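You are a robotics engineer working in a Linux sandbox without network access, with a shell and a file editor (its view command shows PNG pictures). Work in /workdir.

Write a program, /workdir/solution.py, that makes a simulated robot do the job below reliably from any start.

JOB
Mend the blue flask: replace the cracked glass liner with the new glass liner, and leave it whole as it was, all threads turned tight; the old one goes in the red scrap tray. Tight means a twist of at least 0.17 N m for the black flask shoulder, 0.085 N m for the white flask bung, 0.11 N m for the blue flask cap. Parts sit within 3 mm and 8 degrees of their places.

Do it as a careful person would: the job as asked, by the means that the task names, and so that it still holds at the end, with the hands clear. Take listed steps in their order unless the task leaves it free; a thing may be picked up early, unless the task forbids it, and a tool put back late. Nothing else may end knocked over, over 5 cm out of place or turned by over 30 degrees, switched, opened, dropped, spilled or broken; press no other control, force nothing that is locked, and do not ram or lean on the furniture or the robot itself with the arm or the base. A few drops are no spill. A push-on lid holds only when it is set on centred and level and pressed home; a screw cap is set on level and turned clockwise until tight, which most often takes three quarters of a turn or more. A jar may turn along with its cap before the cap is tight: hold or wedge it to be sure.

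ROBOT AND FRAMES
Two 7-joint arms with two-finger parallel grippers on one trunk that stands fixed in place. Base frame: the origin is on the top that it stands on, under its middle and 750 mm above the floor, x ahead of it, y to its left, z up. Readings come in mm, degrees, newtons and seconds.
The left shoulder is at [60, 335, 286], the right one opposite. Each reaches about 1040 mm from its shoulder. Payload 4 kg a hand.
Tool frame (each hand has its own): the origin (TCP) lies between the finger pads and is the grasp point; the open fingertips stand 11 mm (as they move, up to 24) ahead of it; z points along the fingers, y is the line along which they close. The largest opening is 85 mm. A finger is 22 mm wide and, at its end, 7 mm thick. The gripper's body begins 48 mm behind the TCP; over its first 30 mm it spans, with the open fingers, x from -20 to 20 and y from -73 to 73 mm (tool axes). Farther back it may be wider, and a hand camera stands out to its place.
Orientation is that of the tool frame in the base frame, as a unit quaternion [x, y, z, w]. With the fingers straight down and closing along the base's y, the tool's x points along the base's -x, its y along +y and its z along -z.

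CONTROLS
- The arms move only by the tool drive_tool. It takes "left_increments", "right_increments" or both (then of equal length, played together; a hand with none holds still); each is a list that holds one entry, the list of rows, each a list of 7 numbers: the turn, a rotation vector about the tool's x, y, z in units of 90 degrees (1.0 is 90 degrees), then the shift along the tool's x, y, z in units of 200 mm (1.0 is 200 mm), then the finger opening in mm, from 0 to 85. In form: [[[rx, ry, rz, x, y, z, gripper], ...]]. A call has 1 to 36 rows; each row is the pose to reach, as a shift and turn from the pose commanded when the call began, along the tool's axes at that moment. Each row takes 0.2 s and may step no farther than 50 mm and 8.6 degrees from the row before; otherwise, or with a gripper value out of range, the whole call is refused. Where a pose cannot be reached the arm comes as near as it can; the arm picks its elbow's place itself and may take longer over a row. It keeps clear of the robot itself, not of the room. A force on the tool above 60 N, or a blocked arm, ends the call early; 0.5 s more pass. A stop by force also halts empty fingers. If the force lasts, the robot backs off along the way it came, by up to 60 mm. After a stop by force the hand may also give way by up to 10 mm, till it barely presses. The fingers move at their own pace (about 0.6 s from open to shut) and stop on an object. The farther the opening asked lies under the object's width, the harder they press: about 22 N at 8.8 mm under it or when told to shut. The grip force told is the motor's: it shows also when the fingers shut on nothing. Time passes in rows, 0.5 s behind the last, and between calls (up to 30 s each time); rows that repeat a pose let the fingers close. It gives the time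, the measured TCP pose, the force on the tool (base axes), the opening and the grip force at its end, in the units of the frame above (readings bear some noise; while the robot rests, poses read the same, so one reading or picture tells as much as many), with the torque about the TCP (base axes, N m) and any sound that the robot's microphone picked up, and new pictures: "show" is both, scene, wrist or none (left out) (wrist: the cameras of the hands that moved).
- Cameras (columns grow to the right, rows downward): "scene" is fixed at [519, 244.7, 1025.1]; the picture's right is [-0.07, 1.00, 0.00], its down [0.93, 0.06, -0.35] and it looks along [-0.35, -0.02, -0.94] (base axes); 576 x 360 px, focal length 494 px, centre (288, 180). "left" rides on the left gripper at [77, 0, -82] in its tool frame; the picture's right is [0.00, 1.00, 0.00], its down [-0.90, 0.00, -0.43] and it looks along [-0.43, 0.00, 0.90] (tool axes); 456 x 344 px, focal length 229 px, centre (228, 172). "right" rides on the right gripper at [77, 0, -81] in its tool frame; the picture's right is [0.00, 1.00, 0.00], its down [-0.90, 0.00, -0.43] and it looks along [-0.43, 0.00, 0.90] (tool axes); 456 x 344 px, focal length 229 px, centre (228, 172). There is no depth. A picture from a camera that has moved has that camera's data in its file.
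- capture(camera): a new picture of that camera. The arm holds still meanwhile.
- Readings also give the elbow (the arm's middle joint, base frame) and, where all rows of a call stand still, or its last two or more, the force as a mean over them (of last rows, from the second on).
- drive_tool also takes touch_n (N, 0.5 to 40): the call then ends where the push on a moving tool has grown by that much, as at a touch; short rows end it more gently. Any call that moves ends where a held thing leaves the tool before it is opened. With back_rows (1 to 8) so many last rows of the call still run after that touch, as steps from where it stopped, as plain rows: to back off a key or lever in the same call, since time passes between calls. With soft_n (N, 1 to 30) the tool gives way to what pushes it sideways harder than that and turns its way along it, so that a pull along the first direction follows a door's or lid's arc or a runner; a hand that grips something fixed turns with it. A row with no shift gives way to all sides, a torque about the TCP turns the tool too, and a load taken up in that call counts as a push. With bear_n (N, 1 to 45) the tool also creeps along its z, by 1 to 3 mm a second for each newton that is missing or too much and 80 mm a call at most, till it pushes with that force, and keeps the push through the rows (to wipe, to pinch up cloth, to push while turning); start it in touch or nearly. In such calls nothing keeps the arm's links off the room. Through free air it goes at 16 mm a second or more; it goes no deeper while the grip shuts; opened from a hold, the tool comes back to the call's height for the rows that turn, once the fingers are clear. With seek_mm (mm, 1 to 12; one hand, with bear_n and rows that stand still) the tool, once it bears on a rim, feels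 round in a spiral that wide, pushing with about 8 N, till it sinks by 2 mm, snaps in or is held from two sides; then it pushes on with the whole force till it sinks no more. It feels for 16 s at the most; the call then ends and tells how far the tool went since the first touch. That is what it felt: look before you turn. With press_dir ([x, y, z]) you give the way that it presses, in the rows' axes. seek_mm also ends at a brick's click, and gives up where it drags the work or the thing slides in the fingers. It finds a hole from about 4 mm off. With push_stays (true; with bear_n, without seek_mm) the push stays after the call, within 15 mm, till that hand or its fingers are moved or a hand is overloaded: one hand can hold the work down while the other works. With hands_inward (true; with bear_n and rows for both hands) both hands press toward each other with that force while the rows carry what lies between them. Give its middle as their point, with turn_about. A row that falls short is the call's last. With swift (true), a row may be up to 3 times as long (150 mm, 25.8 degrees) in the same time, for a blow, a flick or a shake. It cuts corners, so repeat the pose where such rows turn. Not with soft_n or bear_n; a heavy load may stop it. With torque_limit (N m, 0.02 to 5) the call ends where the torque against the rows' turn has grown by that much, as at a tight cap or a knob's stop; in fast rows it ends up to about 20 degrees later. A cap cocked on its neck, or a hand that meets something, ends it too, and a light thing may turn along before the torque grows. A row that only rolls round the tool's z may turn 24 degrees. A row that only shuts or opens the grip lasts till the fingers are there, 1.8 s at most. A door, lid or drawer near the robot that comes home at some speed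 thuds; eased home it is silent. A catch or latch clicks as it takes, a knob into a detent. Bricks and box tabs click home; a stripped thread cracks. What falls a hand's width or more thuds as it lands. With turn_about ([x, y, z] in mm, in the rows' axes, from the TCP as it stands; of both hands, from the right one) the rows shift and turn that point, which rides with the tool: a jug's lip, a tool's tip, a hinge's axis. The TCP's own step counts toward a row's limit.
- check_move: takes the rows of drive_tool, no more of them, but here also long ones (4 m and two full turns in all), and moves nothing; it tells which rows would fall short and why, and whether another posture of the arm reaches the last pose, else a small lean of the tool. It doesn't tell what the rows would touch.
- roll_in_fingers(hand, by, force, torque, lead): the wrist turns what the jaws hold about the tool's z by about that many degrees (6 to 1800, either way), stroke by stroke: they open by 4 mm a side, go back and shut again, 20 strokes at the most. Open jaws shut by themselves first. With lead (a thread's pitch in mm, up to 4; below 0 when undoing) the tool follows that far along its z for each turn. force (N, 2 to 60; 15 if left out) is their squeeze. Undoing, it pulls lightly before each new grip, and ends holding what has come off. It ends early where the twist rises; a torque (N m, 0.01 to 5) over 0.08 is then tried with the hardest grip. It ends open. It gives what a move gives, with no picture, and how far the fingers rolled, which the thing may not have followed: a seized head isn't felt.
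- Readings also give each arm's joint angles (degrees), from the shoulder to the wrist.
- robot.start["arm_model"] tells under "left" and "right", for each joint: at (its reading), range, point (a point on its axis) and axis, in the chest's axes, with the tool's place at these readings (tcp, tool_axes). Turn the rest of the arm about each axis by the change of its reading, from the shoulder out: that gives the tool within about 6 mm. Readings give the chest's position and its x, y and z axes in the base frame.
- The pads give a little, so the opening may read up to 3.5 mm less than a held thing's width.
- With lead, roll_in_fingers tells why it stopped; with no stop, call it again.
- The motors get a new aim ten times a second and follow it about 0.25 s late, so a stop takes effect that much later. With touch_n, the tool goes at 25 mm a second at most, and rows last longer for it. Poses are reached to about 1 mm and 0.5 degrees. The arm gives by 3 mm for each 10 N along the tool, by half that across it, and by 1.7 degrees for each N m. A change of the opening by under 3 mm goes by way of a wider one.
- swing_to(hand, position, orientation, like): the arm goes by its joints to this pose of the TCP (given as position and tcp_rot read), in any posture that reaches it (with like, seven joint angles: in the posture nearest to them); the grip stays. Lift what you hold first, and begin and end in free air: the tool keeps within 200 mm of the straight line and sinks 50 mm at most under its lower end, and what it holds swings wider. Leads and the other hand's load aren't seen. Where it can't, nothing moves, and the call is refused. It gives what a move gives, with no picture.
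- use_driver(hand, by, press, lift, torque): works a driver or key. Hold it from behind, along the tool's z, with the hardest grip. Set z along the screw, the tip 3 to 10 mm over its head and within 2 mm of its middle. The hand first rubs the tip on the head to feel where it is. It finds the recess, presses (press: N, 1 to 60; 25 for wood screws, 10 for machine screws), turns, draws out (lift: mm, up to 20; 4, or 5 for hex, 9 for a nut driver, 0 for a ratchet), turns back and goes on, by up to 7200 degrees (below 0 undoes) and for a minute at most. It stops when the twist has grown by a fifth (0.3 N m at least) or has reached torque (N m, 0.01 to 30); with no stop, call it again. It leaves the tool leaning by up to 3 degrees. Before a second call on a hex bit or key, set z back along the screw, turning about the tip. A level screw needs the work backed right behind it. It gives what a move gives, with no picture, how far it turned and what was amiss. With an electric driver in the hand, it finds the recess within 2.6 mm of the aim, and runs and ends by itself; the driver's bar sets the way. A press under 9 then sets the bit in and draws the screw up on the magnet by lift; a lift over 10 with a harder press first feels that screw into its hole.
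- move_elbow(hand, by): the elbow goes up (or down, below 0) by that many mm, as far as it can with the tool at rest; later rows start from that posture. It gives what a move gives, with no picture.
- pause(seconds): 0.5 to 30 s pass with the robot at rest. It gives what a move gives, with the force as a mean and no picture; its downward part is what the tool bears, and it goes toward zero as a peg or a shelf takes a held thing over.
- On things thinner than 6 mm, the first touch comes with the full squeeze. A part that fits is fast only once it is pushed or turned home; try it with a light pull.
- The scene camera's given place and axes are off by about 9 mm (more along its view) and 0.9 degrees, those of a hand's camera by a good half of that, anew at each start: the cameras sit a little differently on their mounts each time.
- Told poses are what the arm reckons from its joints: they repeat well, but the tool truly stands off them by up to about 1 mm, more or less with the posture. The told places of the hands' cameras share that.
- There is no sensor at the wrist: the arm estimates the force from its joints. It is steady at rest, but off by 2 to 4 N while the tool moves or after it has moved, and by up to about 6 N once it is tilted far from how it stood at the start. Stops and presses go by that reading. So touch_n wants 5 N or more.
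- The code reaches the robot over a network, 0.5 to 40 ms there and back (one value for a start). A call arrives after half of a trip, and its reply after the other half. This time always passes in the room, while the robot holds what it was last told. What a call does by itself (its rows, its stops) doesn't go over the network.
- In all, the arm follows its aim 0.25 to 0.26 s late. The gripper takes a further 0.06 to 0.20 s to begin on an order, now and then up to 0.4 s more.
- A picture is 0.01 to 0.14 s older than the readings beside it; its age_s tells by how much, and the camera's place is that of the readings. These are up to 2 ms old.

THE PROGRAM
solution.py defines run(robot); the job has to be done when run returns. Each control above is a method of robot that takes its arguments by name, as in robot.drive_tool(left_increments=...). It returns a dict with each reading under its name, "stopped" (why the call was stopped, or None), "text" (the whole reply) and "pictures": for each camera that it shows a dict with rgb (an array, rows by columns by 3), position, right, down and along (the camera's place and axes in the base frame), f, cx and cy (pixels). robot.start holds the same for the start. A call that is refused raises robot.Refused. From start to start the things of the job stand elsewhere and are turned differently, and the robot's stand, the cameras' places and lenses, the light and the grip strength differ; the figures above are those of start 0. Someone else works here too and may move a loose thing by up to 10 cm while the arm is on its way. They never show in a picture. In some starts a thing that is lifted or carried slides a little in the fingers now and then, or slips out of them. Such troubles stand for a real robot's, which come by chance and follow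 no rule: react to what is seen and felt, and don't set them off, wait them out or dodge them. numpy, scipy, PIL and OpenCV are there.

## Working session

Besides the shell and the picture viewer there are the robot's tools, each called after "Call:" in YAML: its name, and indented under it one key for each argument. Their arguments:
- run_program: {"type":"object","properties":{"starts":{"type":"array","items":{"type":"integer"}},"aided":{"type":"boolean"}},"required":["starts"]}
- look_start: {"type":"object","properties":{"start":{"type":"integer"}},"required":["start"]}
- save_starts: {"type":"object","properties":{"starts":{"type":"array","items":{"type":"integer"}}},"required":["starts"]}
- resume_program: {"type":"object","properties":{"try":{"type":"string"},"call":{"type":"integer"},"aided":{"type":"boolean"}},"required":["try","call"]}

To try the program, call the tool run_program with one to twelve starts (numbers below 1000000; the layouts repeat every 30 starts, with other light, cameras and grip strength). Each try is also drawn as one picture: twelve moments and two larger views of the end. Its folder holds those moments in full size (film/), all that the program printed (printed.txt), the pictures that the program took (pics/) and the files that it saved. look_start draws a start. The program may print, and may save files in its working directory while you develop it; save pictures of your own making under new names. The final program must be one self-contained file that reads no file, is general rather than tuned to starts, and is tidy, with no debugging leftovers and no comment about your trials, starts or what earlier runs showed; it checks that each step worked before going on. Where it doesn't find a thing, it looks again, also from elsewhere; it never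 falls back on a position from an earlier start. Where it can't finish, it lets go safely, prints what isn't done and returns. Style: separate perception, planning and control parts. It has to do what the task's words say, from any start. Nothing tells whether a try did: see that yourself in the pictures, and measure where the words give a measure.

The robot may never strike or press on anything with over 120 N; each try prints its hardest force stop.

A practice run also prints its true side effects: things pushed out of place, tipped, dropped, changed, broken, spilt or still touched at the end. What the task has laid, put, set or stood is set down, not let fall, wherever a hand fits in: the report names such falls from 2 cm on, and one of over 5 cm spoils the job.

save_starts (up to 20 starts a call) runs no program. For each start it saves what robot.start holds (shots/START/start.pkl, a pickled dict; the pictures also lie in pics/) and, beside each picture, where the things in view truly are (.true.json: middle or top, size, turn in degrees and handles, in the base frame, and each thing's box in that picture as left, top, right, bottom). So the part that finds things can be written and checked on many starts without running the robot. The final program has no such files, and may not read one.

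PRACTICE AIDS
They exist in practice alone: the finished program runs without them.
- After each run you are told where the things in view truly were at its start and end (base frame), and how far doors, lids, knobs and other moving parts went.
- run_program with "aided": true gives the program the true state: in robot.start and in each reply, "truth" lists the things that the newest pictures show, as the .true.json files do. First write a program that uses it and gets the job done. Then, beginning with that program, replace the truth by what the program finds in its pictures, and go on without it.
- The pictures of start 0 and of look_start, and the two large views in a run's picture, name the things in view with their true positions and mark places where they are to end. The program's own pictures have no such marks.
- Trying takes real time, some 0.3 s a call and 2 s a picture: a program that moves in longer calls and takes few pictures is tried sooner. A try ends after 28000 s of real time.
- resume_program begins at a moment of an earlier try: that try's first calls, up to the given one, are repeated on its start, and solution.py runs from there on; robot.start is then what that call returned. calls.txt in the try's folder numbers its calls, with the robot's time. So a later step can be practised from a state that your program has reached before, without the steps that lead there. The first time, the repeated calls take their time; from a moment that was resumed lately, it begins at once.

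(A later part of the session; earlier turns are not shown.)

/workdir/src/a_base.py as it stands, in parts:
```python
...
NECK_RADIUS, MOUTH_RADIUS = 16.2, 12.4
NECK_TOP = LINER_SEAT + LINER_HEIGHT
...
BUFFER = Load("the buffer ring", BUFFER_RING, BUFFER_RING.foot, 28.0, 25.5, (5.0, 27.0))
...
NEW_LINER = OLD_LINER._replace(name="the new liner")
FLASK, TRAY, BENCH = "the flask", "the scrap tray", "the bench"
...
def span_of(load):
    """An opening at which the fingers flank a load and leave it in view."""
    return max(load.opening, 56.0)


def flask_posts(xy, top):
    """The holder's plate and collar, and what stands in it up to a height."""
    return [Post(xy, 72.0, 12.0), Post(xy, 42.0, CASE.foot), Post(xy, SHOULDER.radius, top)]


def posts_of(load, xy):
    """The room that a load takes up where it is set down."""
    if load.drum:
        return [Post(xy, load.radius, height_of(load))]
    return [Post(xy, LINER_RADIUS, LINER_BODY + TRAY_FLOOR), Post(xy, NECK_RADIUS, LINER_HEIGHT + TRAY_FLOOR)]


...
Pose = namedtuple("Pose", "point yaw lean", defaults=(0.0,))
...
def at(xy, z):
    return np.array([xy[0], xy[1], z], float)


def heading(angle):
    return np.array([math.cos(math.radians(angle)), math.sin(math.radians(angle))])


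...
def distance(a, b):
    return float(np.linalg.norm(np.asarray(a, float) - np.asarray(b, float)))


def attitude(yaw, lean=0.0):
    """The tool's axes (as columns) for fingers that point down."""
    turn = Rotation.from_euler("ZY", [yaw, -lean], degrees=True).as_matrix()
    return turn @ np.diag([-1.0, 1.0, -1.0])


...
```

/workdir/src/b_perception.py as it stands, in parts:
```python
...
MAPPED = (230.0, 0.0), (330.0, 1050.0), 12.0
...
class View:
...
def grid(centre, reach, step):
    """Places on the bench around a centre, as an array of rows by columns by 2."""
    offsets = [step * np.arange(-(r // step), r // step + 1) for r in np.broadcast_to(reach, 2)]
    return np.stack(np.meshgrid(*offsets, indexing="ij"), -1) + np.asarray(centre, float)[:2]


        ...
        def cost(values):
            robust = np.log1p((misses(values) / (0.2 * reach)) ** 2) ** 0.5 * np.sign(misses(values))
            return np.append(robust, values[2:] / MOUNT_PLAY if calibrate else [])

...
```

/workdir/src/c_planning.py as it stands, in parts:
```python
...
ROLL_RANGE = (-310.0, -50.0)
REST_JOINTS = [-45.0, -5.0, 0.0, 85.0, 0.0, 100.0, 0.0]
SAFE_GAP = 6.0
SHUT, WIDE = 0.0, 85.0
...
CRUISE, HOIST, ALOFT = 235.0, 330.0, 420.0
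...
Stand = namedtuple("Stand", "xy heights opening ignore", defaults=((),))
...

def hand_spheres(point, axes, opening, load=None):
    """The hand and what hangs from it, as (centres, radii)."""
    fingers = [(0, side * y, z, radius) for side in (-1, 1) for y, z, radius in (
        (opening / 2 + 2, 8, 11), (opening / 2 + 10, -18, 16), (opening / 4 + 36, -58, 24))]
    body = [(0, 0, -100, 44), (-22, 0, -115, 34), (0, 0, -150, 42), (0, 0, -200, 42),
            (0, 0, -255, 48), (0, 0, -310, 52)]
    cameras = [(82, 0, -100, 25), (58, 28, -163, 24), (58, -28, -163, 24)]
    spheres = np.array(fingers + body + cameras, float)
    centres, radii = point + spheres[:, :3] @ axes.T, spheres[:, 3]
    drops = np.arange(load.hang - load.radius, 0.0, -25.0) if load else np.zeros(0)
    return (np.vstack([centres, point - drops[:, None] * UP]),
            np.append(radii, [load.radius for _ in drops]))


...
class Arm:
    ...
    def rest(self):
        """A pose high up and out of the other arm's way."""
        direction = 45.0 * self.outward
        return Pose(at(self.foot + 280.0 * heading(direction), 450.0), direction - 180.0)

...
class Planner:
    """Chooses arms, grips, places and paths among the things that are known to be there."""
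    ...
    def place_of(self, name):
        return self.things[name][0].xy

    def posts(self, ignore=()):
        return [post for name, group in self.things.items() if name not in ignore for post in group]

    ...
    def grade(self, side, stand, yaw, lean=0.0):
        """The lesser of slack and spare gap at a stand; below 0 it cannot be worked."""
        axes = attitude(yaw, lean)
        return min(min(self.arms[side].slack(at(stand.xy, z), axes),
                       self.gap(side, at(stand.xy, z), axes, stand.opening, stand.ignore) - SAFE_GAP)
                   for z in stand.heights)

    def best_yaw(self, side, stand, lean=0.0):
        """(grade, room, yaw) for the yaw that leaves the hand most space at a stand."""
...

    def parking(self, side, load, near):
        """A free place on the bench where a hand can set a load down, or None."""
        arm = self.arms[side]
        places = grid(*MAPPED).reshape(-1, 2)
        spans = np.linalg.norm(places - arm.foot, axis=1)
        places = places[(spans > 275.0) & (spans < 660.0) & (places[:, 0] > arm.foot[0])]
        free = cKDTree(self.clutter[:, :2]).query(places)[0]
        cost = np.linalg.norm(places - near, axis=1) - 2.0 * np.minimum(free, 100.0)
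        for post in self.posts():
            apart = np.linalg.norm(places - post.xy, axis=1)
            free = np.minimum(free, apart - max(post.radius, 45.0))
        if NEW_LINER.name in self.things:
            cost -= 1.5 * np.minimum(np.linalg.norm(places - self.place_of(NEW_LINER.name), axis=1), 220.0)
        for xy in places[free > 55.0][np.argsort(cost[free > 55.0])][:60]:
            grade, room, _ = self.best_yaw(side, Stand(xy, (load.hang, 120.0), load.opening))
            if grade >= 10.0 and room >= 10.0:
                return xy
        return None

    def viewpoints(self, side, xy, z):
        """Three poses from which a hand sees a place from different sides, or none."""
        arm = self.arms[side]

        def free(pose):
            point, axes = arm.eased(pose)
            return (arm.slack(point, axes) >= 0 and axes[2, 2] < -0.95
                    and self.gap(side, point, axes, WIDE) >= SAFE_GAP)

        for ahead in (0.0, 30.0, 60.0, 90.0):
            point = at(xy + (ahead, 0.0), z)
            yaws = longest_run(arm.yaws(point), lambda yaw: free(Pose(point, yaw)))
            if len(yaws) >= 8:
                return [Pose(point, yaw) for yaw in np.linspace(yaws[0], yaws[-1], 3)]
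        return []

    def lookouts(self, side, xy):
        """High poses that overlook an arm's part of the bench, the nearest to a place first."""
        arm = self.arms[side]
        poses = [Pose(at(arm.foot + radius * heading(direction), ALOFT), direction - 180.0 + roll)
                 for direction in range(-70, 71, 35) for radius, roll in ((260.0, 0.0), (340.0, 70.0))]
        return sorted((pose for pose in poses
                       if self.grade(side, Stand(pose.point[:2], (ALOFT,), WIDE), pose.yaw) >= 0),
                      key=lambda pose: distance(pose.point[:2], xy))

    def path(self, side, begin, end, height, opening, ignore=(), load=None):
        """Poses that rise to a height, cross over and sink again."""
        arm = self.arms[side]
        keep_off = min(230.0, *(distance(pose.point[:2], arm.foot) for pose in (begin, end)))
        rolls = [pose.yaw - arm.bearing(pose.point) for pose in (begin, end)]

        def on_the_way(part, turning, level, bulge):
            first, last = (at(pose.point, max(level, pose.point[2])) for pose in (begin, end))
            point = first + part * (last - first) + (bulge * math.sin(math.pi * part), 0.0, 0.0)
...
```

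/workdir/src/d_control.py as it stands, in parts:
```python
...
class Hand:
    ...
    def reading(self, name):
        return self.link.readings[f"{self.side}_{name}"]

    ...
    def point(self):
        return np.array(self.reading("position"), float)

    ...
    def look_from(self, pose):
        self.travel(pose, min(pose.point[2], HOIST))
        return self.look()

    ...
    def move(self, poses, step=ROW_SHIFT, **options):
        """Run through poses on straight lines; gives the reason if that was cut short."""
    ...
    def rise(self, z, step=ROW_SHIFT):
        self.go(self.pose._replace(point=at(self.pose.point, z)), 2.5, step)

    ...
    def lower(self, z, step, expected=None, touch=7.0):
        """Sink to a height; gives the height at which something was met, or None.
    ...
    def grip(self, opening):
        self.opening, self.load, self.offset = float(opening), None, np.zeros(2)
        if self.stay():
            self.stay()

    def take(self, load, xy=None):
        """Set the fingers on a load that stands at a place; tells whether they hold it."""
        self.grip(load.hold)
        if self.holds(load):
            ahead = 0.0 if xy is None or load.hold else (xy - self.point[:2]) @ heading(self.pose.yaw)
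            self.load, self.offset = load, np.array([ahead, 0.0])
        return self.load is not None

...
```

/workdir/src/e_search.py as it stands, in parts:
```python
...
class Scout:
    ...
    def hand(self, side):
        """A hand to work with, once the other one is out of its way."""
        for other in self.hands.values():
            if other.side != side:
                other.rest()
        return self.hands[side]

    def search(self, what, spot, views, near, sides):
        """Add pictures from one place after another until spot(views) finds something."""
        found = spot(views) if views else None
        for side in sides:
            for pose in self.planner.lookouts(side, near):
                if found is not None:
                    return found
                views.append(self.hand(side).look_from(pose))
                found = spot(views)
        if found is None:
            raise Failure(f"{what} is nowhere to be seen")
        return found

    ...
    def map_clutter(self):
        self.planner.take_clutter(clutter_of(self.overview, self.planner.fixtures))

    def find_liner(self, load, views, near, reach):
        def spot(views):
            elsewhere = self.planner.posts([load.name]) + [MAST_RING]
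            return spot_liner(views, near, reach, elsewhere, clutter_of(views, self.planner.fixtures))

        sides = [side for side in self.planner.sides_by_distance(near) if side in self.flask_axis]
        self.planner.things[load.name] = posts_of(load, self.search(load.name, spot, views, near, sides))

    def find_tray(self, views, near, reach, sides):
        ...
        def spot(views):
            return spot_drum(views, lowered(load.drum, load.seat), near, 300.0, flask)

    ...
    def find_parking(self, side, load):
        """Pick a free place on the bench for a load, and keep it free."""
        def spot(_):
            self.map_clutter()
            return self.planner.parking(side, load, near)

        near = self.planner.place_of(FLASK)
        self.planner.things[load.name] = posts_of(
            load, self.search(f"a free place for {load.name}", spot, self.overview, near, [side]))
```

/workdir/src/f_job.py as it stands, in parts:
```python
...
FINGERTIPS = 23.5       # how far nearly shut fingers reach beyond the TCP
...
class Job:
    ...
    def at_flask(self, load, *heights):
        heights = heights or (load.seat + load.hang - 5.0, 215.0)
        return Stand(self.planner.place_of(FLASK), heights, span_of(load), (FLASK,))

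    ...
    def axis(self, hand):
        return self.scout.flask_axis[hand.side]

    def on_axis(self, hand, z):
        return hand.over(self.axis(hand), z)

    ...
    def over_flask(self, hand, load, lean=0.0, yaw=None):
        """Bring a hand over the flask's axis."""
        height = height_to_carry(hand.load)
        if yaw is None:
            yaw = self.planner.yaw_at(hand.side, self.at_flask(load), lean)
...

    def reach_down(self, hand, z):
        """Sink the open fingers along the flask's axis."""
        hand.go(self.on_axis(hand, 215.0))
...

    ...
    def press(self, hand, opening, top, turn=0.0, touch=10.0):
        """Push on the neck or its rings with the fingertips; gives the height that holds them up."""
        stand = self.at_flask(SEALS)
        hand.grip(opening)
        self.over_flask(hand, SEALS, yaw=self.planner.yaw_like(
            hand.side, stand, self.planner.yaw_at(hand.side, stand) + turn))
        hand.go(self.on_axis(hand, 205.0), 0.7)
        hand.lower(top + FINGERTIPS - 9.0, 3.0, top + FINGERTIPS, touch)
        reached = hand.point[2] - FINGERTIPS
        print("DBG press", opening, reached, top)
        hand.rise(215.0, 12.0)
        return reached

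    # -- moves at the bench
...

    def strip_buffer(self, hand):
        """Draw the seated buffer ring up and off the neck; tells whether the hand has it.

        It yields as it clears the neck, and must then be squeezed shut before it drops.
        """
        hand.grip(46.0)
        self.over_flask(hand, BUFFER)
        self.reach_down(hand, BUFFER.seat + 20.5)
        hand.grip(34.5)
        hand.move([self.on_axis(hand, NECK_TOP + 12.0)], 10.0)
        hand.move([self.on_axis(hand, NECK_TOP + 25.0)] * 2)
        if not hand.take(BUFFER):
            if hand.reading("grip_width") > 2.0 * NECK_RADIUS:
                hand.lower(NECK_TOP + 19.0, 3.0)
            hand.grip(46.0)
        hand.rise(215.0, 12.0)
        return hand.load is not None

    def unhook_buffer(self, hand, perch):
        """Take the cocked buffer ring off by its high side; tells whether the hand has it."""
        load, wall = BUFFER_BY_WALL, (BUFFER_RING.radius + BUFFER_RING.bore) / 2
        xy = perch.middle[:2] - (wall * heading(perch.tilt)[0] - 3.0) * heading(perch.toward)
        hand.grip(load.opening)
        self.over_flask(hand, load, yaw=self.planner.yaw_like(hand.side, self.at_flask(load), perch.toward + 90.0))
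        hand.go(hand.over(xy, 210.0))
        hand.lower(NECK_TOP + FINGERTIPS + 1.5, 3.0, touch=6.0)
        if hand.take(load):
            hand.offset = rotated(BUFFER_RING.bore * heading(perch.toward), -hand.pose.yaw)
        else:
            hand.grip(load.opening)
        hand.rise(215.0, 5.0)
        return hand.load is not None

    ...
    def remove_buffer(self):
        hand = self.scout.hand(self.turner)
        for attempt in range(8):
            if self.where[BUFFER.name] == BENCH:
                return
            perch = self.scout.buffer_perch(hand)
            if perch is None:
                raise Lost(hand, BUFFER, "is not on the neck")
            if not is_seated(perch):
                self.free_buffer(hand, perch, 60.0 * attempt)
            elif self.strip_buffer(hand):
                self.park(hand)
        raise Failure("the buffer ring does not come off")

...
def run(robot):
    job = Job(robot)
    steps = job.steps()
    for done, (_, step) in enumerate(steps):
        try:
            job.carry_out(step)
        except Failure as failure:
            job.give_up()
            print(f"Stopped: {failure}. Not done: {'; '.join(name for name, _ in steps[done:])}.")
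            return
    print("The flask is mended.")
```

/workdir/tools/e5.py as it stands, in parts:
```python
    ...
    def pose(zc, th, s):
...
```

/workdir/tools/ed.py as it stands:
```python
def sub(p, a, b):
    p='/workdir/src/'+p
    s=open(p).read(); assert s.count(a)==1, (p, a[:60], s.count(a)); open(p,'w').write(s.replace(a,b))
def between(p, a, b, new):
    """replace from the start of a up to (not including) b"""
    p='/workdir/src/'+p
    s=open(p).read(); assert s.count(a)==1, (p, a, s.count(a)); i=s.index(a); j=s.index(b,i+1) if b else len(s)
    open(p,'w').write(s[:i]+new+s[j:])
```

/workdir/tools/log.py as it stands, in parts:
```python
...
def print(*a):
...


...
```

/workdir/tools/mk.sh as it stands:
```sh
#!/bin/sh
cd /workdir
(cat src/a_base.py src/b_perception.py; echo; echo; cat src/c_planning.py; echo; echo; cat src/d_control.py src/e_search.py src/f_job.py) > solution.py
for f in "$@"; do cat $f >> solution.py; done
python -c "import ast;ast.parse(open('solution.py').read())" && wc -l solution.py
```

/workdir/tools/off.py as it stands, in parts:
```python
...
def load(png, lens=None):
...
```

```bash
cd /workdir; cp -r src src_bak4; PYTHONPATH=tools python - <<'P'
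from ed import *
sub('c_planning.py','''REST_JOINTS = [-45.0, -5.0, 0.0, 85.0, 0.0, 100.0, 0.0]
''','''# At rest an arm leans its elbow back, so that the other one can work right in front of it.
REST_JOINTS = [-7.0, -12.0, 44.0, 88.0, 9.0, 101.0, -13.0]
''')
sub('c_planning.py','''        direction = 45.0 * self.outward
        return Pose(at(self.foot + 280.0 * heading(direction), 450.0), direction - 180.0)''','''        direction = 65.0 * self.outward
        return Pose(at(self.foot + 260.0 * heading(direction), 450.0), direction - 180.0)''')
sub('c_planning.py','''    def parking(self, side, load, near):
        """A free place on the bench where a hand can set a load down, or None."""''','''    def parking(self, side, load, near, spare):
        """A place on the bench with room to spare, where a hand can set a load down, or None."""''')
sub('c_planning.py','''places[free > 55.0][np.argsort(cost[free > 55.0])][:60]''','''places[free > spare][np.argsort(cost[free > spare])][:80]''')
sub('e_search.py','''        def spot(_):
            self.map_clutter()
            return self.planner.parking(side, load, near)

        near = self.planner.place_of(FLASK)
''','''        def spot(views):
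            self.map_clutter()
            return self.planner.parking(side, load, near, 55.0 if len(views) < usual + 3 else 40.0)

        near, usual = self.planner.place_of(FLASK), len(self.overview)
''')
between('f_job.py','    def strip_buffer(','    def unhook_buffer(','''    def strip_buffer(self, hand, tilt):
        """Draw the seated buffer ring up and off the neck; tells whether the hand has it.

        It yields as it clears the neck, and does so later where it is tipped a little.
        It is then squeezed shut as it lies on the rim.
        """
        def tipped(z):
            return Pose(at(self.axis(hand), z) - reach * attitude(yaw, lean)[:, 2], yaw, lean)

        hand.grip(46.0)
        self.over_flask(hand, BUFFER)
        reach, yaw = 16.5, hand.pose.yaw
        lean = max((tilt, -tilt), key=lambda lean: self.planner.grade(hand.side, self.at_flask(BUFFER), yaw, lean))
        on_rim = self.on_axis(hand, NECK_TOP + FINGERTIPS + 0.3)
        self.reach_down(hand, BUFFER.seat + 4.0 + reach)
        hand.grip(34.5)
        hand.move([tipped(NECK_TOP - 7.0)], 8.0)
        hand.move([tipped(NECK_TOP + 8.0)] * 2)
        if hand.move([on_rim] * 2):
            hand.move([on_rim] * 2)
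        hand.pose = on_rim
        print("DBG strip", lean, hand.point[2], hand.reading("grip_width"))
        if not hand.take(BUFFER):
            if hand.reading("grip_width") > 2.0 * NECK_RADIUS:
                hand.lower(NECK_TOP + 19.0, 3.0)
            hand.grip(46.0)
        print("DBG stripped", hand.point[2], hand.reading("grip_width"))
        hand.rise(215.0, 12.0)
        return hand.load is not None

''')
sub('f_job.py','''            elif self.strip_buffer(hand):''','''            elif self.strip_buffer(hand, (6.0, 7.5, 9.0)[attempt % 3]):''')
sub('f_job.py','''        print("DBG press", opening, reached, top)
''','''        print("DBG press", opening, reached, top)
        if opening > 2.0 * NECK_RADIUS:
            hand.grip(span_of(BUFFER))
''')
P
grep -n "def between" -A8 tools/ed.py; sed -n '/def strip_buffer/,/def free_buffer/p' src/f_job.py | tail -22
```

```text
4:def between(p, a, b, new):
5-    """replace from the start of a up to (not including) b"""
6-    p='/workdir/src/'+p
7-    s=open(p).read(); assert s.count(a)==1, (p, a, s.count(a)); i=s.index(a); j=s.index(b,i+1) if b else len(s)
8-    open(p,'w').write(s[:i]+new+s[j:])
                hand.lower(NECK_TOP + 19.0, 3.0)
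            hand.grip(46.0)
        print("DBG stripped", hand.point[2], hand.reading("grip_width"))
        hand.rise(215.0, 12.0)
        return hand.load is not None

    def unhook_buffer(self, hand, perch):
        """Take the cocked buffer ring off by its high side; tells whether the hand has it."""
        load, wall = BUFFER_BY_WALL, (BUFFER_RING.radius + BUFFER_RING.bore) / 2
        xy = perch.middle[:2] - (wall * heading(perch.tilt)[0] - 3.0) * heading(perch.toward)
        hand.grip(load.opening)
        self.over_flask(hand, load, yaw=self.planner.yaw_like(hand.side, self.at_flask(load), perch.toward + 90.0))
        hand.go(hand.over(xy, 210.0))
        hand.lower(NECK_TOP + FINGERTIPS + 1.5, 3.0, touch=6.0)
        if hand.take(load):
            hand.offset = rotated(BUFFER_RING.bore * heading(perch.toward), -hand.pose.yaw)
        else:
            hand.grip(load.opening)
        hand.rise(215.0, 5.0)
        return hand.load is not None

    def free_buffer(self, hand, perch, turn):
```

```bash
cd /workdir; PYTHONPATH=tools python - <<'P'
from ed import *
between('c_planning.py','    def parking(','    def viewpoints(','''    def parking(self, side, load, near):
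        """A free place on the mapped bench where a hand can set a load down, or None."""
        arm = self.arms[side]
        places = grid(*MAPPED).reshape(-1, 2)
        spans = np.linalg.norm(places - arm.foot, axis=1)
        places = places[(spans > 275.0) & (spans < 660.0) & (places[:, 0] > arm.foot[0])]
        free = cKDTree(self.clutter[:, :2]).query(places)[0]
        cost = np.linalg.norm(places - near, axis=1) - 2.0 * np.minimum(free, 100.0)
        for post in self.posts():
            apart = np.linalg.norm(places - post.xy, axis=1)
            free = np.minimum(free, apart - max(post.radius, 45.0))
        if NEW_LINER.name in self.things:
            cost -= 1.5 * np.minimum(np.linalg.norm(places - self.place_of(NEW_LINER.name), axis=1), 220.0)
        for spare in (30.0, 16.0):
            roomy = free > load.radius + spare
            for xy in places[roomy][np.argsort(cost[roomy])][:80]:
                grade, room, _ = self.best_yaw(side, Stand(xy, (load.hang, 120.0), load.opening))
                if grade >= 10.0 and room >= 10.0:
                    return xy
        return None

''')
sub('e_search.py','''        def spot(views):
            self.map_clutter()
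            return self.planner.parking(side, load, near, 55.0 if len(views) < usual + 3 else 40.0)

        near, usual = self.planner.place_of(FLASK), len(self.overview)
''','''        def spot(_):
            self.map_clutter()
            return self.planner.parking(side, load, near)

        near = self.planner.place_of(FLASK)
''')
sub('e_search.py','''                views.append(self.hand(side).look_from(pose))
                found = spot(views)
''','''                if all(distance(view.told_place, camera_at(pose)) > 25.0 for view in views):
                    views.append(self.hand(side).look_from(pose))
                    found = spot(views)
''')
sub('c_planning.py','''def hand_spheres(''','''def camera_at(pose):
    return pose.point + attitude(pose.yaw, pose.lean) @ (77.0, 0.0, -82.0)


def hand_spheres(''')
sub('f_job.py','''        except Failure as failure:
''','''        except Exception as failure:
''')
P
python tools/t_park.py 'runs/060_*'; python - <<'P'
exec(open('/workdir/tools/off.py').read())
P=Planner(pickle.load(open('/workdir/shots/20/start.pkl','rb')))
P.things[FLASK]=flask_posts(np.array([175.,-300]),195)
for p in P.lookouts('left',(175,-300)): print(p.point.round(), round(p.yaw), camera_at(p).round())
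P
```

```text
30 right [174. 350.] [array([254., 240.]), array([158., 228.]), array([302., 144.])]
31 left [124.  51.] [array([194., -72.]), array([ 170., -192.]), None]
33 left [ 174. -200.] [array([  74., -108.]), array([ 278., -132.]), array([ 302., -240.])]
38 left [174. 649.] [array([290., 720.]), array([290., 600.]), array([230., 804.])]
39 right [175. -51.] [array([290.,  24.]), array([302., -72.]), array([302., 132.])]
42 left [175.  49.] [array([314.,  24.]), array([ 386., -168.]), array([ 62., -96.])]
43 right [174. -50.] [array([62., 84.]), array([ 326., -252.]), array([ 278., -156.])]
48 left [175. 650.] [array([242., 768.]), array([302., 648.]), array([134., 792.])]
50 left [ 175. -301.] [array([314., -36.]), array([  62., -192.]), None]
58 right [175.  -1.] [array([314.,  48.]), array([290., -48.]), array([338., 156.])]
[176.  11. 420.] -180 [253.  11. 502.]
[149.  86. 420.] -250 [175.  14. 502.]
[339. 135. 420.] -145 [402. 179. 502.]
[273. 181. 420.] -215 [336. 137. 502.]
[320. 330. 420.] -180 [397. 330. 502.]
[400. 330. 420.] -110 [426. 403. 502.]
[273. 479. 420.] -145 [336. 523. 502.]
[339. 525. 420.] -75 [319. 600. 502.]
[149. 575. 420.] -110 [175. 647. 502.]
[176. 650. 420.] -40 [117. 699. 502.]
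```

```bash
cd /workdir; PYTHONPATH=tools python - <<'P'
from ed import *
between('c_planning.py','    def lookouts(','    def path(','''    def lookouts(self, side, xy):
        """High poses that overlook an arm's part of the bench, those that face a place first."""
        arm = self.arms[side]
        poses = [Pose(at(arm.foot + radius * heading(direction), ALOFT), direction - 180.0 + roll)
                 for direction in range(-70, 71, 35) for radius, roll in ((340.0, 0.0), (260.0, -120.0), (260.0, 120.0))]
        return sorted((pose for pose in poses
                       if self.grade(side, Stand(pose.point[:2], (ALOFT,), WIDE), pose.yaw) >= 0),
                      key=lambda pose: distance(camera_at(pose)[:2] + 300.0 * heading(pose.yaw), xy))

''')
sub('e_search.py','''        self.planner.things[load.name] = posts_of(
            load, self.search(f"a free place for {load.name}", spot, self.overview, near, [side]))''','''        unseen = (near + self.planner.arms[side].foot + (300.0, 0.0)) / 2
        self.planner.things[load.name] = posts_of(
            load, self.search(f"a free place for {load.name}", spot, self.overview, unseen, [side]))''')
P
python - <<'P'
exec(open('/workdir/tools/off.py').read())
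P=Planner(pickle.load(open('/workdir/shots/20/start.pkl','rb')))
P.things[FLASK]=flask_posts(np.array([175.,-300]),195)
for p in P.lookouts('left',(267,15)): print(p.point.round(), round(p.yaw), camera_at(p).round(), (camera_at(p)[:2]+300*heading(p.yaw)).round())
P
tools/mk.sh tools/log.py
```

```text
[273. 181. 420.] -95 [280. 258. 502.] [254. -41.]
[149.  86. 420.] -370 [ 73.  99. 502.] [369.  47.]
[320. 330. 420.] -60 [282. 397. 502.] [432. 137.]
[176.  11. 420.] -250 [203. -62. 502.] [100. 220.]
[339. 135. 420.] -215 [402.  91. 502.] [156. 263.]
[149.  86. 420.] -130 [198. 145. 502.] [  6. -85.]
[400. 330. 420.] -180 [477. 330. 502.] [177. 330.]
[273. 181. 420.] -335 [203. 149. 502.] [475. 275.]
[339. 525. 420.] -145 [402. 569. 502.] [156. 397.]
[273. 479. 420.] -25 [203. 512. 502.] [475. 385.]
[176. 650. 420.] -110 [203. 722. 502.] [100. 440.]
[320. 330. 420.] -300 [282. 264. 502.] [432. 523.]
[149. 575. 420.] 10 [ 73. 561. 502.] [369. 613.]
[273. 479. 420.] -265 [280. 403. 502.] [254. 701.]
[149. 575. 420.] -230 [198. 516. 502.] [  6. 745.]
1861 solution.py
```

Call:
run_program:
  starts: [60,61,80,32,34,35,36,37,40,47,55,56]
  aided: true

```text
start 60: the program ran to its end; ended at 458 s after 232 calls; force stops 0; side effects: none; picture: runs/064_start60/film.png
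truly, at the start (base frame, mm): new glass liner middle [202.0, 464.0, 75.0], turned -29.0 degrees; black flask shoulder middle [175.0, 350.0, 146.0], turned 90.0 degrees; blue flask cap middle [175.0, 350.0, 171.0], turned 90.0 degrees; scrap tray top [153.0, 47.0, 4.0], turned 103.0 degrees; blue flask case middle [175.0, 350.0, 69.0], turned 90.0 degrees; red scrap tray middle [153.0, 47.0, 18.0], turned 103.0 degrees
truly, at the end (base frame, mm): new glass liner middle [174.0, 349.0, 91.0], turned -62.0 degrees; green buffer ring middle [277.0, 142.0, 5.0], turned 89.0 degrees; yellow centring ring middle [135.0, 228.0, 5.0], turned -25.0 degrees; orange lip seal middle [135.0, 228.0, 16.0], turned -25.0 degrees; black flask shoulder middle [266.0, 252.0, 26.0], turned 159.0 degrees; blue flask cap middle [266.0, 252.0, 51.0], turned 159.0 degrees; cracked glass liner middle [154.0, 49.0, 79.0], turned 121.0 degrees; scrap tray top [153.0, 47.0, 4.0], turned 103.0 degrees
truly, parts that move: brown mailer right outer wall turns from 90 (shut) to 0 (open) degrees: 0 at the start, 0 to 0 on the way, 0 at the end; brown mailer right front ear turns from 90 (shut) to 0 (open) degrees: -0 at the start, -0 to -0 on the way, -0 at the end; brown mailer right wall top turns from 90 (shut) to 0 (open) degrees: 0 at the start, 0 to 0 on the way, 0 at the end; brown mailer right inner wall turns from 90 (shut) to 0 (open) degrees: 0 at the start, 0 to 0 on the way, 0 at the end; brown mailer back wall turns from 90 (shut) to 0 (open) degrees: -0 at the start, -0 to -0 on the way, -0 at the end
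Stopped: the right hand does not get to [176. 353. 235.]. Not done: put the buffer ring back; put the upper rings back; put the top back; screw the shoulder tight; make sure that the cap is tight.

start 61: the program ran to its end; ended at 747 s after 347 calls; force stops 0; side effects: none; picture: runs/064_start61/film.png
truly, at the start (base frame, mm): new glass liner middle [76.0, -71.0, 75.0], turned -84.0 degrees; black flask shoulder middle [125.0, 50.0, 146.0], turned -90.0 degrees; blue flask cap middle [125.0, 50.0, 171.0], turned -90.0 degrees; scrap tray top [250.0, 355.0, 4.0], turned -124.0 degrees; mailer leaflet middle [489.0, 620.0, 133.0], turned -90.0 degrees; flask leaflet middle [391.0, -32.0, 133.0], turned -97.0 degrees; red scrap tray middle [250.0, 355.0, 18.0], turned -124.0 degrees; label feeder middle [196.0, 580.0, 38.0], turned -90.0 degrees; address label middle [156.0, 580.0, 75.0], turned -90.0 degrees; blue flask case middle [125.0, 50.0, 69.0], turned -90.0 degrees
truly, at the end (base frame, mm): yellow centring ring middle [125.0, 51.0, 153.0], turned -160.0 degrees; orange lip seal middle [125.0, 52.0, 164.0], turned -158.0 degrees; black flask shoulder middle [125.0, 51.0, 146.0], turned -133.0 degrees; blue flask cap middle [125.0, 51.0, 171.0], turned -133.0 degrees; cracked glass liner middle [249.0, 355.0, 79.0], turned -32.0 degrees; scrap tray top [250.0, 355.0, 4.0], turned -124.0 degrees; address label middle [156.0, 580.0, 75.0], turned -90.0 degrees; label feeder middle [196.0, 580.0, 38.0], turned -90.0 degrees
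truly, parts that move: brown mailer right inner wall turns from 90 (shut) to 0 (open) degrees: 0 at the start, 0 to 0 on the way, 0 at the end
The flask is mended.

start 80: the program ran to its end; ended at 744 s after 357 calls; force stops 0; side effects: none; picture: runs/064_start80/film.png
truly, at the start (base frame, mm): new glass liner middle [56.0, -545.0, 75.0], turned -104.0 degrees; black flask shoulder middle [175.0, -300.0, 146.0], turned -90.0 degrees; blue flask cap middle [175.0, -300.0, 171.0], turned -90.0 degrees; scrap tray top [174.0, -104.0, 4.0], turned -87.0 degrees; flask leaflet middle [451.0, -307.0, 133.0], turned -91.0 degrees
truly, at the end (base frame, mm): black flask shoulder middle [176.0, -301.0, 146.0], turned 56.0 degrees; blue flask cap middle [176.0, -301.0, 171.0], turned 56.0 degrees; cracked glass liner middle [174.0, -100.0, 79.0], turned -138.0 degrees
truly, parts that move: brown mailer right inner wall turns from 90 (shut) to 0 (open) degrees: 0 at the start, 0 to 0 on the way, 0 at the end; brown mailer right wall top turns from 90 (shut) to 0 (open) degrees: 0 at the start, 0 to 0 on the way, 0 at the end; brown mailer right back ear turns from 90 (shut) to 0 (open) degrees: 0 at the start, 0 to 0 on the way, 0 at the end; brown mailer right lid wing turns from 90 (shut) to 0 (open) degrees: 0 at the start, 0 to 0 on the way, 0 at the end; brown mailer right outer wall turns from 90 (shut) to 0 (open) degrees: 0 at the start, 0 to 0 on the way, 0 at the end
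Looking again: the flask's top is not where it was.
The flask is mended.

start 32: the program ran to its end; ended at 815 s after 333 calls; force stops 0; side effects: none; picture: runs/064_start32/film.png
truly, at the start (base frame, mm): new glass liner middle [298.0, -289.0, 75.0], turned -81.0 degrees; black flask shoulder middle [175.0, -100.0, 146.0], turned -90.0 degrees; blue flask cap middle [175.0, -100.0, 171.0], turned -90.0 degrees; scrap tray top [119.0, 154.0, 4.0], turned -95.0 degrees; flask leaflet middle [468.0, -111.0, 133.0], turned -92.0 degrees
truly, at the end (base frame, mm): new glass liner middle [176.0, -101.0, 91.0], turned 102.0 degrees; green buffer ring middle [215.0, 349.0, 10.0], turned -115.0 degrees; orange lip seal middle [291.0, 84.0, 16.0], turned -16.0 degrees; black flask shoulder middle [89.0, -31.0, 49.0], turned -128.0 degrees; white flask bung middle [89.0, -31.0, 24.0], turned -128.0 degrees; blue flask cap middle [89.0, -31.0, 24.0], turned -128.0 degrees; cracked glass liner middle [120.0, 156.0, 79.0], turned -121.0 degrees; scrap tray top [119.0, 154.0, 4.0], turned -95.0 degrees; address label middle [206.0, 430.0, 75.0], turned -90.0 degrees; label feeder middle [246.0, 430.0, 38.0], turned -90.0 degrees
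truly, parts that move: brown mailer right inner wall turns from 90 (shut) to 0 (open) degrees: 0 at the start, 0 to 0 on the way, 0 at the end; brown mailer right back ear turns from 90 (shut) to 0 (open) degrees: 0 at the start, 0 to 0 on the way, 0 at the end; brown mailer right outer wall turns from 90 (shut) to 0 (open) degrees: 0 at the start, 0 to 0 on the way, 0 at the end; brown mailer right lid wing turns from 90 (shut) to 0 (open) degrees: 0 at the start, 0 to 0 on the way, 0 at the end; brown mailer right front ear turns from 90 (shut) to 0 (open) degrees: -0 at the start, -0 to -0 on the way, -0 at the end; brown mailer right wall top turns from 90 (shut) to 0 (open) degrees: 0 at the start, 0 to 0 on the way, 0 at the end
Looking again: the flask's top slipped out of the fingers.
Looking again: the buffer ring slipped out of the fingers.
Looking again: the buffer ring is not where it was.
Looking again: the buffer ring is not where it was.
Looking again: the buffer ring is not where it was.
Looking again: the buffer ring is not where it was.
Looking again: the buffer ring is not where it was.
Looking again: the buffer ring is not where it was.
Stopped: a part keeps going astray. Not done: put the buffer ring back; put the upper rings back; put the top back; screw the shoulder tight; make sure that the cap is tight.

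start 34: the program ran to its end; ended at 707 s after 342 calls; force stops 0; side effects: none; picture: runs/064_start34/film.png
truly, at the start (base frame, mm): new glass liner middle [237.0, 519.0, 75.0], turned 88.0 degrees; black flask shoulder middle [175.0, 350.0, 146.0], turned 90.0 degrees; blue flask cap middle [175.0, 350.0, 171.0], turned 90.0 degrees; scrap tray top [257.0, 94.0, 4.0], turned 79.0 degrees; red scrap tray middle [257.0, 94.0, 18.0], turned 79.0 degrees; blue flask case middle [175.0, 350.0, 69.0], turned 90.0 degrees
truly, at the end (base frame, mm): new glass liner middle [175.0, 349.0, 91.0], turned 34.0 degrees; green buffer ring middle [175.0, 349.0, 143.0], turned 122.0 degrees; yellow centring ring middle [176.0, 349.0, 153.0], turned 36.0 degrees; orange lip seal middle [176.0, 349.0, 164.0], turned 34.0 degrees; black flask shoulder middle [175.0, 350.0, 146.0], turned -26.0 degrees; blue flask cap middle [175.0, 350.0, 171.0], turned -26.0 degrees; cracked glass liner middle [259.0, 100.0, 79.0], turned 26.0 degrees; scrap tray top [257.0, 94.0, 4.0], turned 79.0 degrees; brown mailer back wall middle [136.0, -530.0, 2.0], turned to -0.0 degrees (shut 90.0, open 0.0)
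truly, parts that move: brown mailer right outer wall turns from 90 (shut) to 0 (open) degrees: 0 at the start, 0 to 0 on the way, 0 at the end; brown mailer right front ear turns from 90 (shut) to 0 (open) degrees: -0 at the start, -0 to -0 on the way, -0 at the end; brown mailer right inner wall turns from 90 (shut) to 0 (open) degrees: 0 at the start, 0 to 0 on the way, 0 at the end; brown mailer front wall turns from 90 (shut) to 0 (open) degrees: 0 at the start, 0 to 0 on the way, 0 at the end; brown mailer right wall top turns from 90 (shut) to 0 (open) degrees: 0 at the start, 0 to 0 on the way, 0 at the end; brown mailer back wall turns from 90 (shut) to 0 (open) degrees: -0 at the start, -0 to -0 on the way, -0 at the end
The flask is mended.

start 35: the program ran to its end; ended at 524 s after 252 calls; force stops 0; side effects: none; picture: runs/064_start35/film.png
truly, at the start (base frame, mm): new glass liner middle [279.0, -484.0, 75.0], turned -165.0 degrees; black flask shoulder middle [175.0, -200.0, 146.0], turned -90.0 degrees; blue flask cap middle [175.0, -200.0, 171.0], turned -90.0 degrees; scrap tray top [177.0, 97.0, 4.0], turned -80.0 degrees; flask leaflet middle [478.0, -88.0, 133.0], turned -104.0 degrees
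truly, at the end (base frame, mm): new glass liner middle [174.0, -201.0, 91.0], turned -162.0 degrees; yellow centring ring middle [267.0, -106.0, 5.0], turned 58.0 degrees; orange lip seal middle [267.0, -107.0, 16.0], turned 59.0 degrees; black flask shoulder middle [73.0, -107.0, 26.0], turned -135.0 degrees; blue flask cap middle [73.0, -107.0, 51.0], turned -134.0 degrees; cracked glass liner middle [178.0, 98.0, 79.0], turned -32.0 degrees; scrap tray top [177.0, 97.0, 4.0], turned -80.0 degrees; blue flask case middle [174.0, -201.0, 69.0], turned -84.0 degrees; flask leaflet middle [478.0, -88.0, 133.0], turned -104.0 degrees; red scrap tray middle [177.0, 97.0, 18.0], turned -80.0 degrees; label feeder middle [246.0, 330.0, 38.0], turned -90.0 degrees; address label middle [206.0, 330.0, 75.0], turned -90.0 degrees
truly, parts that move: brown mailer right inner wall turns from 90 (shut) to 0 (open) degrees: 0 at the start, 0 to 0 on the way, 0 at the end; brown mailer right wall top turns from 90 (shut) to 0 (open) degrees: 0 at the start, 0 to 0 on the way, 0 at the end; brown mailer right outer wall turns from 90 (shut) to 0 (open) degrees: 0 at the start, 0 to 0 on the way, 0 at the end
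Stopped: the left hand does not get to [ 175. -201.  235.]. Not done: put the upper rings back; put the top back; screw the shoulder tight; make sure that the cap is tight.

start 36: the program ran to its end; ended at 1028 s after 483 calls; force stops 0; side effects: none; picture: runs/064_start36/film.png
truly, at the start (base frame, mm): new glass liner middle [60.0, -207.0, 75.0], turned 74.0 degrees; black flask shoulder middle [125.0, 50.0, 146.0], turned -90.0 degrees; blue flask cap middle [125.0, 50.0, 171.0], turned -90.0 degrees; scrap tray top [239.0, 333.0, 4.0], turned -98.0 degrees; flask leaflet middle [471.0, 49.0, 133.0], turned -91.0 degrees; red scrap tray middle [239.0, 333.0, 18.0], turned -98.0 degrees; mailer leaflet middle [489.0, 620.0, 133.0], turned -90.0 degrees; blue flask case middle [125.0, 50.0, 69.0], turned -90.0 degrees; label feeder middle [196.0, 580.0, 38.0], turned -90.0 degrees
truly, at the end (base frame, mm): new glass liner middle [125.0, 51.0, 91.0], turned -43.0 degrees; green buffer ring middle [125.0, 52.0, 143.0], turned -78.0 degrees; yellow centring ring middle [126.0, 51.0, 153.0], turned -22.0 degrees; orange lip seal middle [126.0, 51.0, 164.0], turned -25.0 degrees; black flask shoulder middle [242.0, 119.0, 26.0], turned -147.0 degrees; blue flask cap middle [242.0, 119.0, 51.0], turned -147.0 degrees; cracked glass liner middle [236.0, 336.0, 79.0], turned -28.0 degrees; scrap tray top [239.0, 333.0, 4.0], turned -98.0 degrees
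truly, parts that move: brown mailer right inner wall turns from 90 (shut) to 0 (open) degrees: 0 at the start, 0 to 0 on the way, 0 at the end
Looking again: the buffer ring is not where it was.
Looking again: the buffer ring is not where it was.
Looking again: the buffer ring is not where it was.
Looking again: the buffer ring is not where it was.
Looking again: the flask's top is not where it was.
Looking again: the flask's top is not where it was.
Looking again: the flask's top is not where it was.
Looking again: the flask's top is not where it was.
Looking again: the flask's top is not where it was.
Looking again: the flask's top is not where it was.
Stopped: a part keeps going astray. Not done: put the top back; screw the shoulder tight; make sure that the cap is tight.

start 37: the program ran to its end; ended at 693 s after 330 calls; force stops 0; side effects: none; picture: runs/064_start37/film.png
truly, at the start (base frame, mm): new glass liner middle [313.0, -210.0, 75.0], turned 177.0 degrees; black flask shoulder middle [175.0, -100.0, 146.0], turned -90.0 degrees; blue flask cap middle [175.0, -100.0, 171.0], turned -90.0 degrees; scrap tray top [233.0, 151.0, 4.0], turned -62.0 degrees; flask leaflet middle [513.0, 5.0, 133.0], turned -92.0 degrees; blue flask case middle [175.0, -100.0, 69.0], turned -90.0 degrees
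truly, at the end (base frame, mm): black flask shoulder middle [175.0, -100.0, 146.0], turned 37.0 degrees; blue flask cap middle [175.0, -100.0, 171.0], turned 37.0 degrees; cracked glass liner middle [237.0, 155.0, 79.0], turned 49.0 degrees; address label middle [206.0, 430.0, 75.0], turned -90.0 degrees; label feeder middle [246.0, 430.0, 38.0], turned -90.0 degrees
The flask is mended.

start 40: the program ran to its end; ended at 772 s after 401 calls; force stops 0; side effects: none; picture: runs/064_start40/film.png
truly, at the start (base frame, mm): new glass liner middle [280.0, -276.0, 75.0], turned -118.0 degrees; black flask shoulder middle [175.0, -100.0, 146.0], turned -90.0 degrees; blue flask cap middle [175.0, -100.0, 171.0], turned -90.0 degrees; flask leaflet middle [500.0, -170.0, 133.0], turned -90.0 degrees; blue flask case middle [175.0, -100.0, 69.0], turned -90.0 degrees
truly, at the end (base frame, mm): new glass liner middle [174.0, -100.0, 91.0], turned -101.0 degrees; black flask shoulder middle [174.0, -100.0, 146.0], turned 60.0 degrees; blue flask cap middle [174.0, -100.0, 171.0], turned 60.0 degrees; cracked glass liner middle [271.0, 213.0, 79.0], turned 157.0 degrees; label feeder middle [246.0, 430.0, 38.0], turned -90.0 degrees
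truly, parts that move: brown mailer right inner wall turns from 90 (shut) to 0 (open) degrees: 0 at the start, 0 to 0 on the way, 0 at the end
Looking again: the flask's top is not where it was.
The flask is mended.

start 47: the program ran to its end; ended at 262 s after 119 calls; force stops 0; side effects: none; picture: runs/064_start47/film.png
truly, at the start (base frame, mm): new glass liner middle [308.0, 428.0, 75.0], turned -46.0 degrees; black flask shoulder middle [175.0, 350.0, 146.0], turned 90.0 degrees; blue flask cap middle [175.0, 350.0, 171.0], turned 90.0 degrees; scrap tray top [228.0, 129.0, 4.0], turned 59.0 degrees; blue flask case middle [175.0, 350.0, 69.0], turned 90.0 degrees
truly, at the end (base frame, mm): new glass liner middle [308.0, 428.0, 75.0], turned -46.0 degrees; green buffer ring middle [176.0, 351.0, 143.0], turned 99.0 degrees; yellow centring ring middle [176.0, 351.0, 153.0], turned 98.0 degrees; orange lip seal middle [176.0, 352.0, 164.0], turned 98.0 degrees; black flask shoulder middle [62.0, 193.0, 26.0], turned 109.0 degrees; blue flask cap middle [62.0, 193.0, 51.0], turned 109.0 degrees; cracked glass liner middle [176.0, 351.0, 91.0], turned 99.0 degrees; scrap tray top [228.0, 129.0, 4.0], turned 59.0 degrees
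truly, parts that move: brown mailer right outer wall turns from 90 (shut) to 0 (open) degrees: 0 at the start, 0 to 0 on the way, 0 at the end; brown mailer right front ear turns from 90 (shut) to 0 (open) degrees: -0 at the start, -0 to -0 on the way, -0 at the end; brown mailer right inner wall turns from 90 (shut) to 0 (open) degrees: 0 at the start, 0 to 0 on the way, 0 at the end
Stopped: the right hand does not get to [ 62. 192. 102.]. Not done: take the top off; take the upper rings off; take the buffer ring off; put the cracked liner in the scrap tray; put the new liner in; put the buffer ring back; put the upper rings back; put the top back; screw the shoulder tight; make sure that the cap is tight.

start 55: the program ran to its end; ended at 672 s after 318 calls; force stops 0; side effects: none; picture: runs/064_start55/film.png
truly, at the start (base frame, mm): new glass liner middle [205.0, -431.0, 75.0], turned -147.0 degrees; black flask shoulder middle [175.0, -200.0, 146.0], turned -90.0 degrees; blue flask cap middle [175.0, -200.0, 171.0], turned -90.0 degrees; scrap tray top [204.0, 118.0, 4.0], turned -75.0 degrees; flask leaflet middle [450.0, -281.0, 133.0], turned -110.0 degrees
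truly, at the end (base frame, mm): black flask shoulder middle [175.0, -201.0, 146.0], turned 38.0 degrees; blue flask cap middle [175.0, -201.0, 171.0], turned 38.0 degrees; cracked glass liner middle [203.0, 124.0, 79.0], turned -124.0 degrees; scrap tray top [204.0, 118.0, 4.0], turned -75.0 degrees; address label middle [205.0, 330.0, 75.0], turned -90.0 degrees
truly, parts that move: brown mailer right inner wall turns from 90 (shut) to 0 (open) degrees: 0 at the start, 0 to 0 on the way, 0 at the end; brown mailer right back ear turns from 90 (shut) to 0 (open) degrees: 0 at the start, 0 to 0 on the way, 0 at the end; brown mailer right outer wall turns from 90 (shut) to 0 (open) degrees: 0 at the start, 0 to 0 on the way, 0 at the end
The flask is mended.

start 56: the program ran to its end; ended at 159 s after 47 calls; force stops 0; side effects: none; picture: runs/064_start56/film.png
truly, at the start (base frame, mm): new glass liner middle [94.0, 620.0, 75.0], turned 19.0 degrees; black flask shoulder middle [175.0, 650.0, 146.0], turned 90.0 degrees; blue flask cap middle [175.0, 650.0, 171.0], turned 90.0 degrees; scrap tray top [223.0, 370.0, 4.0], turned 74.0 degrees; flask leaflet middle [-59.0, 731.0, 133.0], turned 92.0 degrees; blue flask case middle [175.0, 650.0, 69.0], turned 90.0 degrees; brown mailer right front ear middle [329.0, -107.0, 2.0], turned to -0.0 degrees (shut 90.0, open 0.0); address label middle [145.0, 120.0, 75.0], turned 90.0 degrees; brown mailer right inner wall middle [233.0, -19.0, 2.0], turned to 0.0 degrees (shut 90.0, open 0.0)
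truly, at the end (base frame, mm): new glass liner middle [94.0, 620.0, 75.0], turned 19.0 degrees; black flask shoulder middle [175.0, 650.0, 146.0], turned 90.0 degrees; blue flask cap middle [175.0, 650.0, 171.0], turned 90.0 degrees; scrap tray top [223.0, 370.0, 4.0], turned 74.0 degrees; blue flask case middle [175.0, 650.0, 69.0], turned 90.0 degrees; red stopper box middle [215.0, -570.0, 14.0], turned 174.0 degrees; yellow seal pack middle [85.0, -560.0, 9.0], turned -173.0 degrees
truly, parts that move: brown mailer right front ear turns from 90 (shut) to 0 (open) degrees: -0 at the start, -0 to -0 on the way, -0 at the end; brown mailer right inner wall turns from 90 (shut) to 0 (open) degrees: 0 at the start, 0 to 0 on the way, 0 at the end; brown mailer left outer wall turns from 90 (shut) to 0 (open) degrees: 0 at the start, 0 to 0 on the way, 0 at the end; brown mailer left front ear turns from 90 (shut) to 0 (open) degrees: -0 at the start, -0 to -0 on the way, -0 at the end; brown mailer right wall top turns from 90 (shut) to 0 (open) degrees: 0 at the start, 0 to 0 on the way, 0 at the end; brown mailer right outer wall turns from 90 (shut) to 0 (open) degrees: 0 at the start, 0 to 0 on the way, 0 at the end; brown mailer right back ear turns from 90 (shut) to 0 (open) degrees: 0 at the start, 0 to 0 on the way, 0 at the end
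Stopped: the new liner is nowhere to be seen. Not done: find the things; take the top off; take the upper rings off; take the buffer ring off; put the cracked liner in the scrap tray; put the new liner in; put the buffer ring back; put the upper rings back; put the top back; screw the shoulder tight; make sure that the cap is tight.
```

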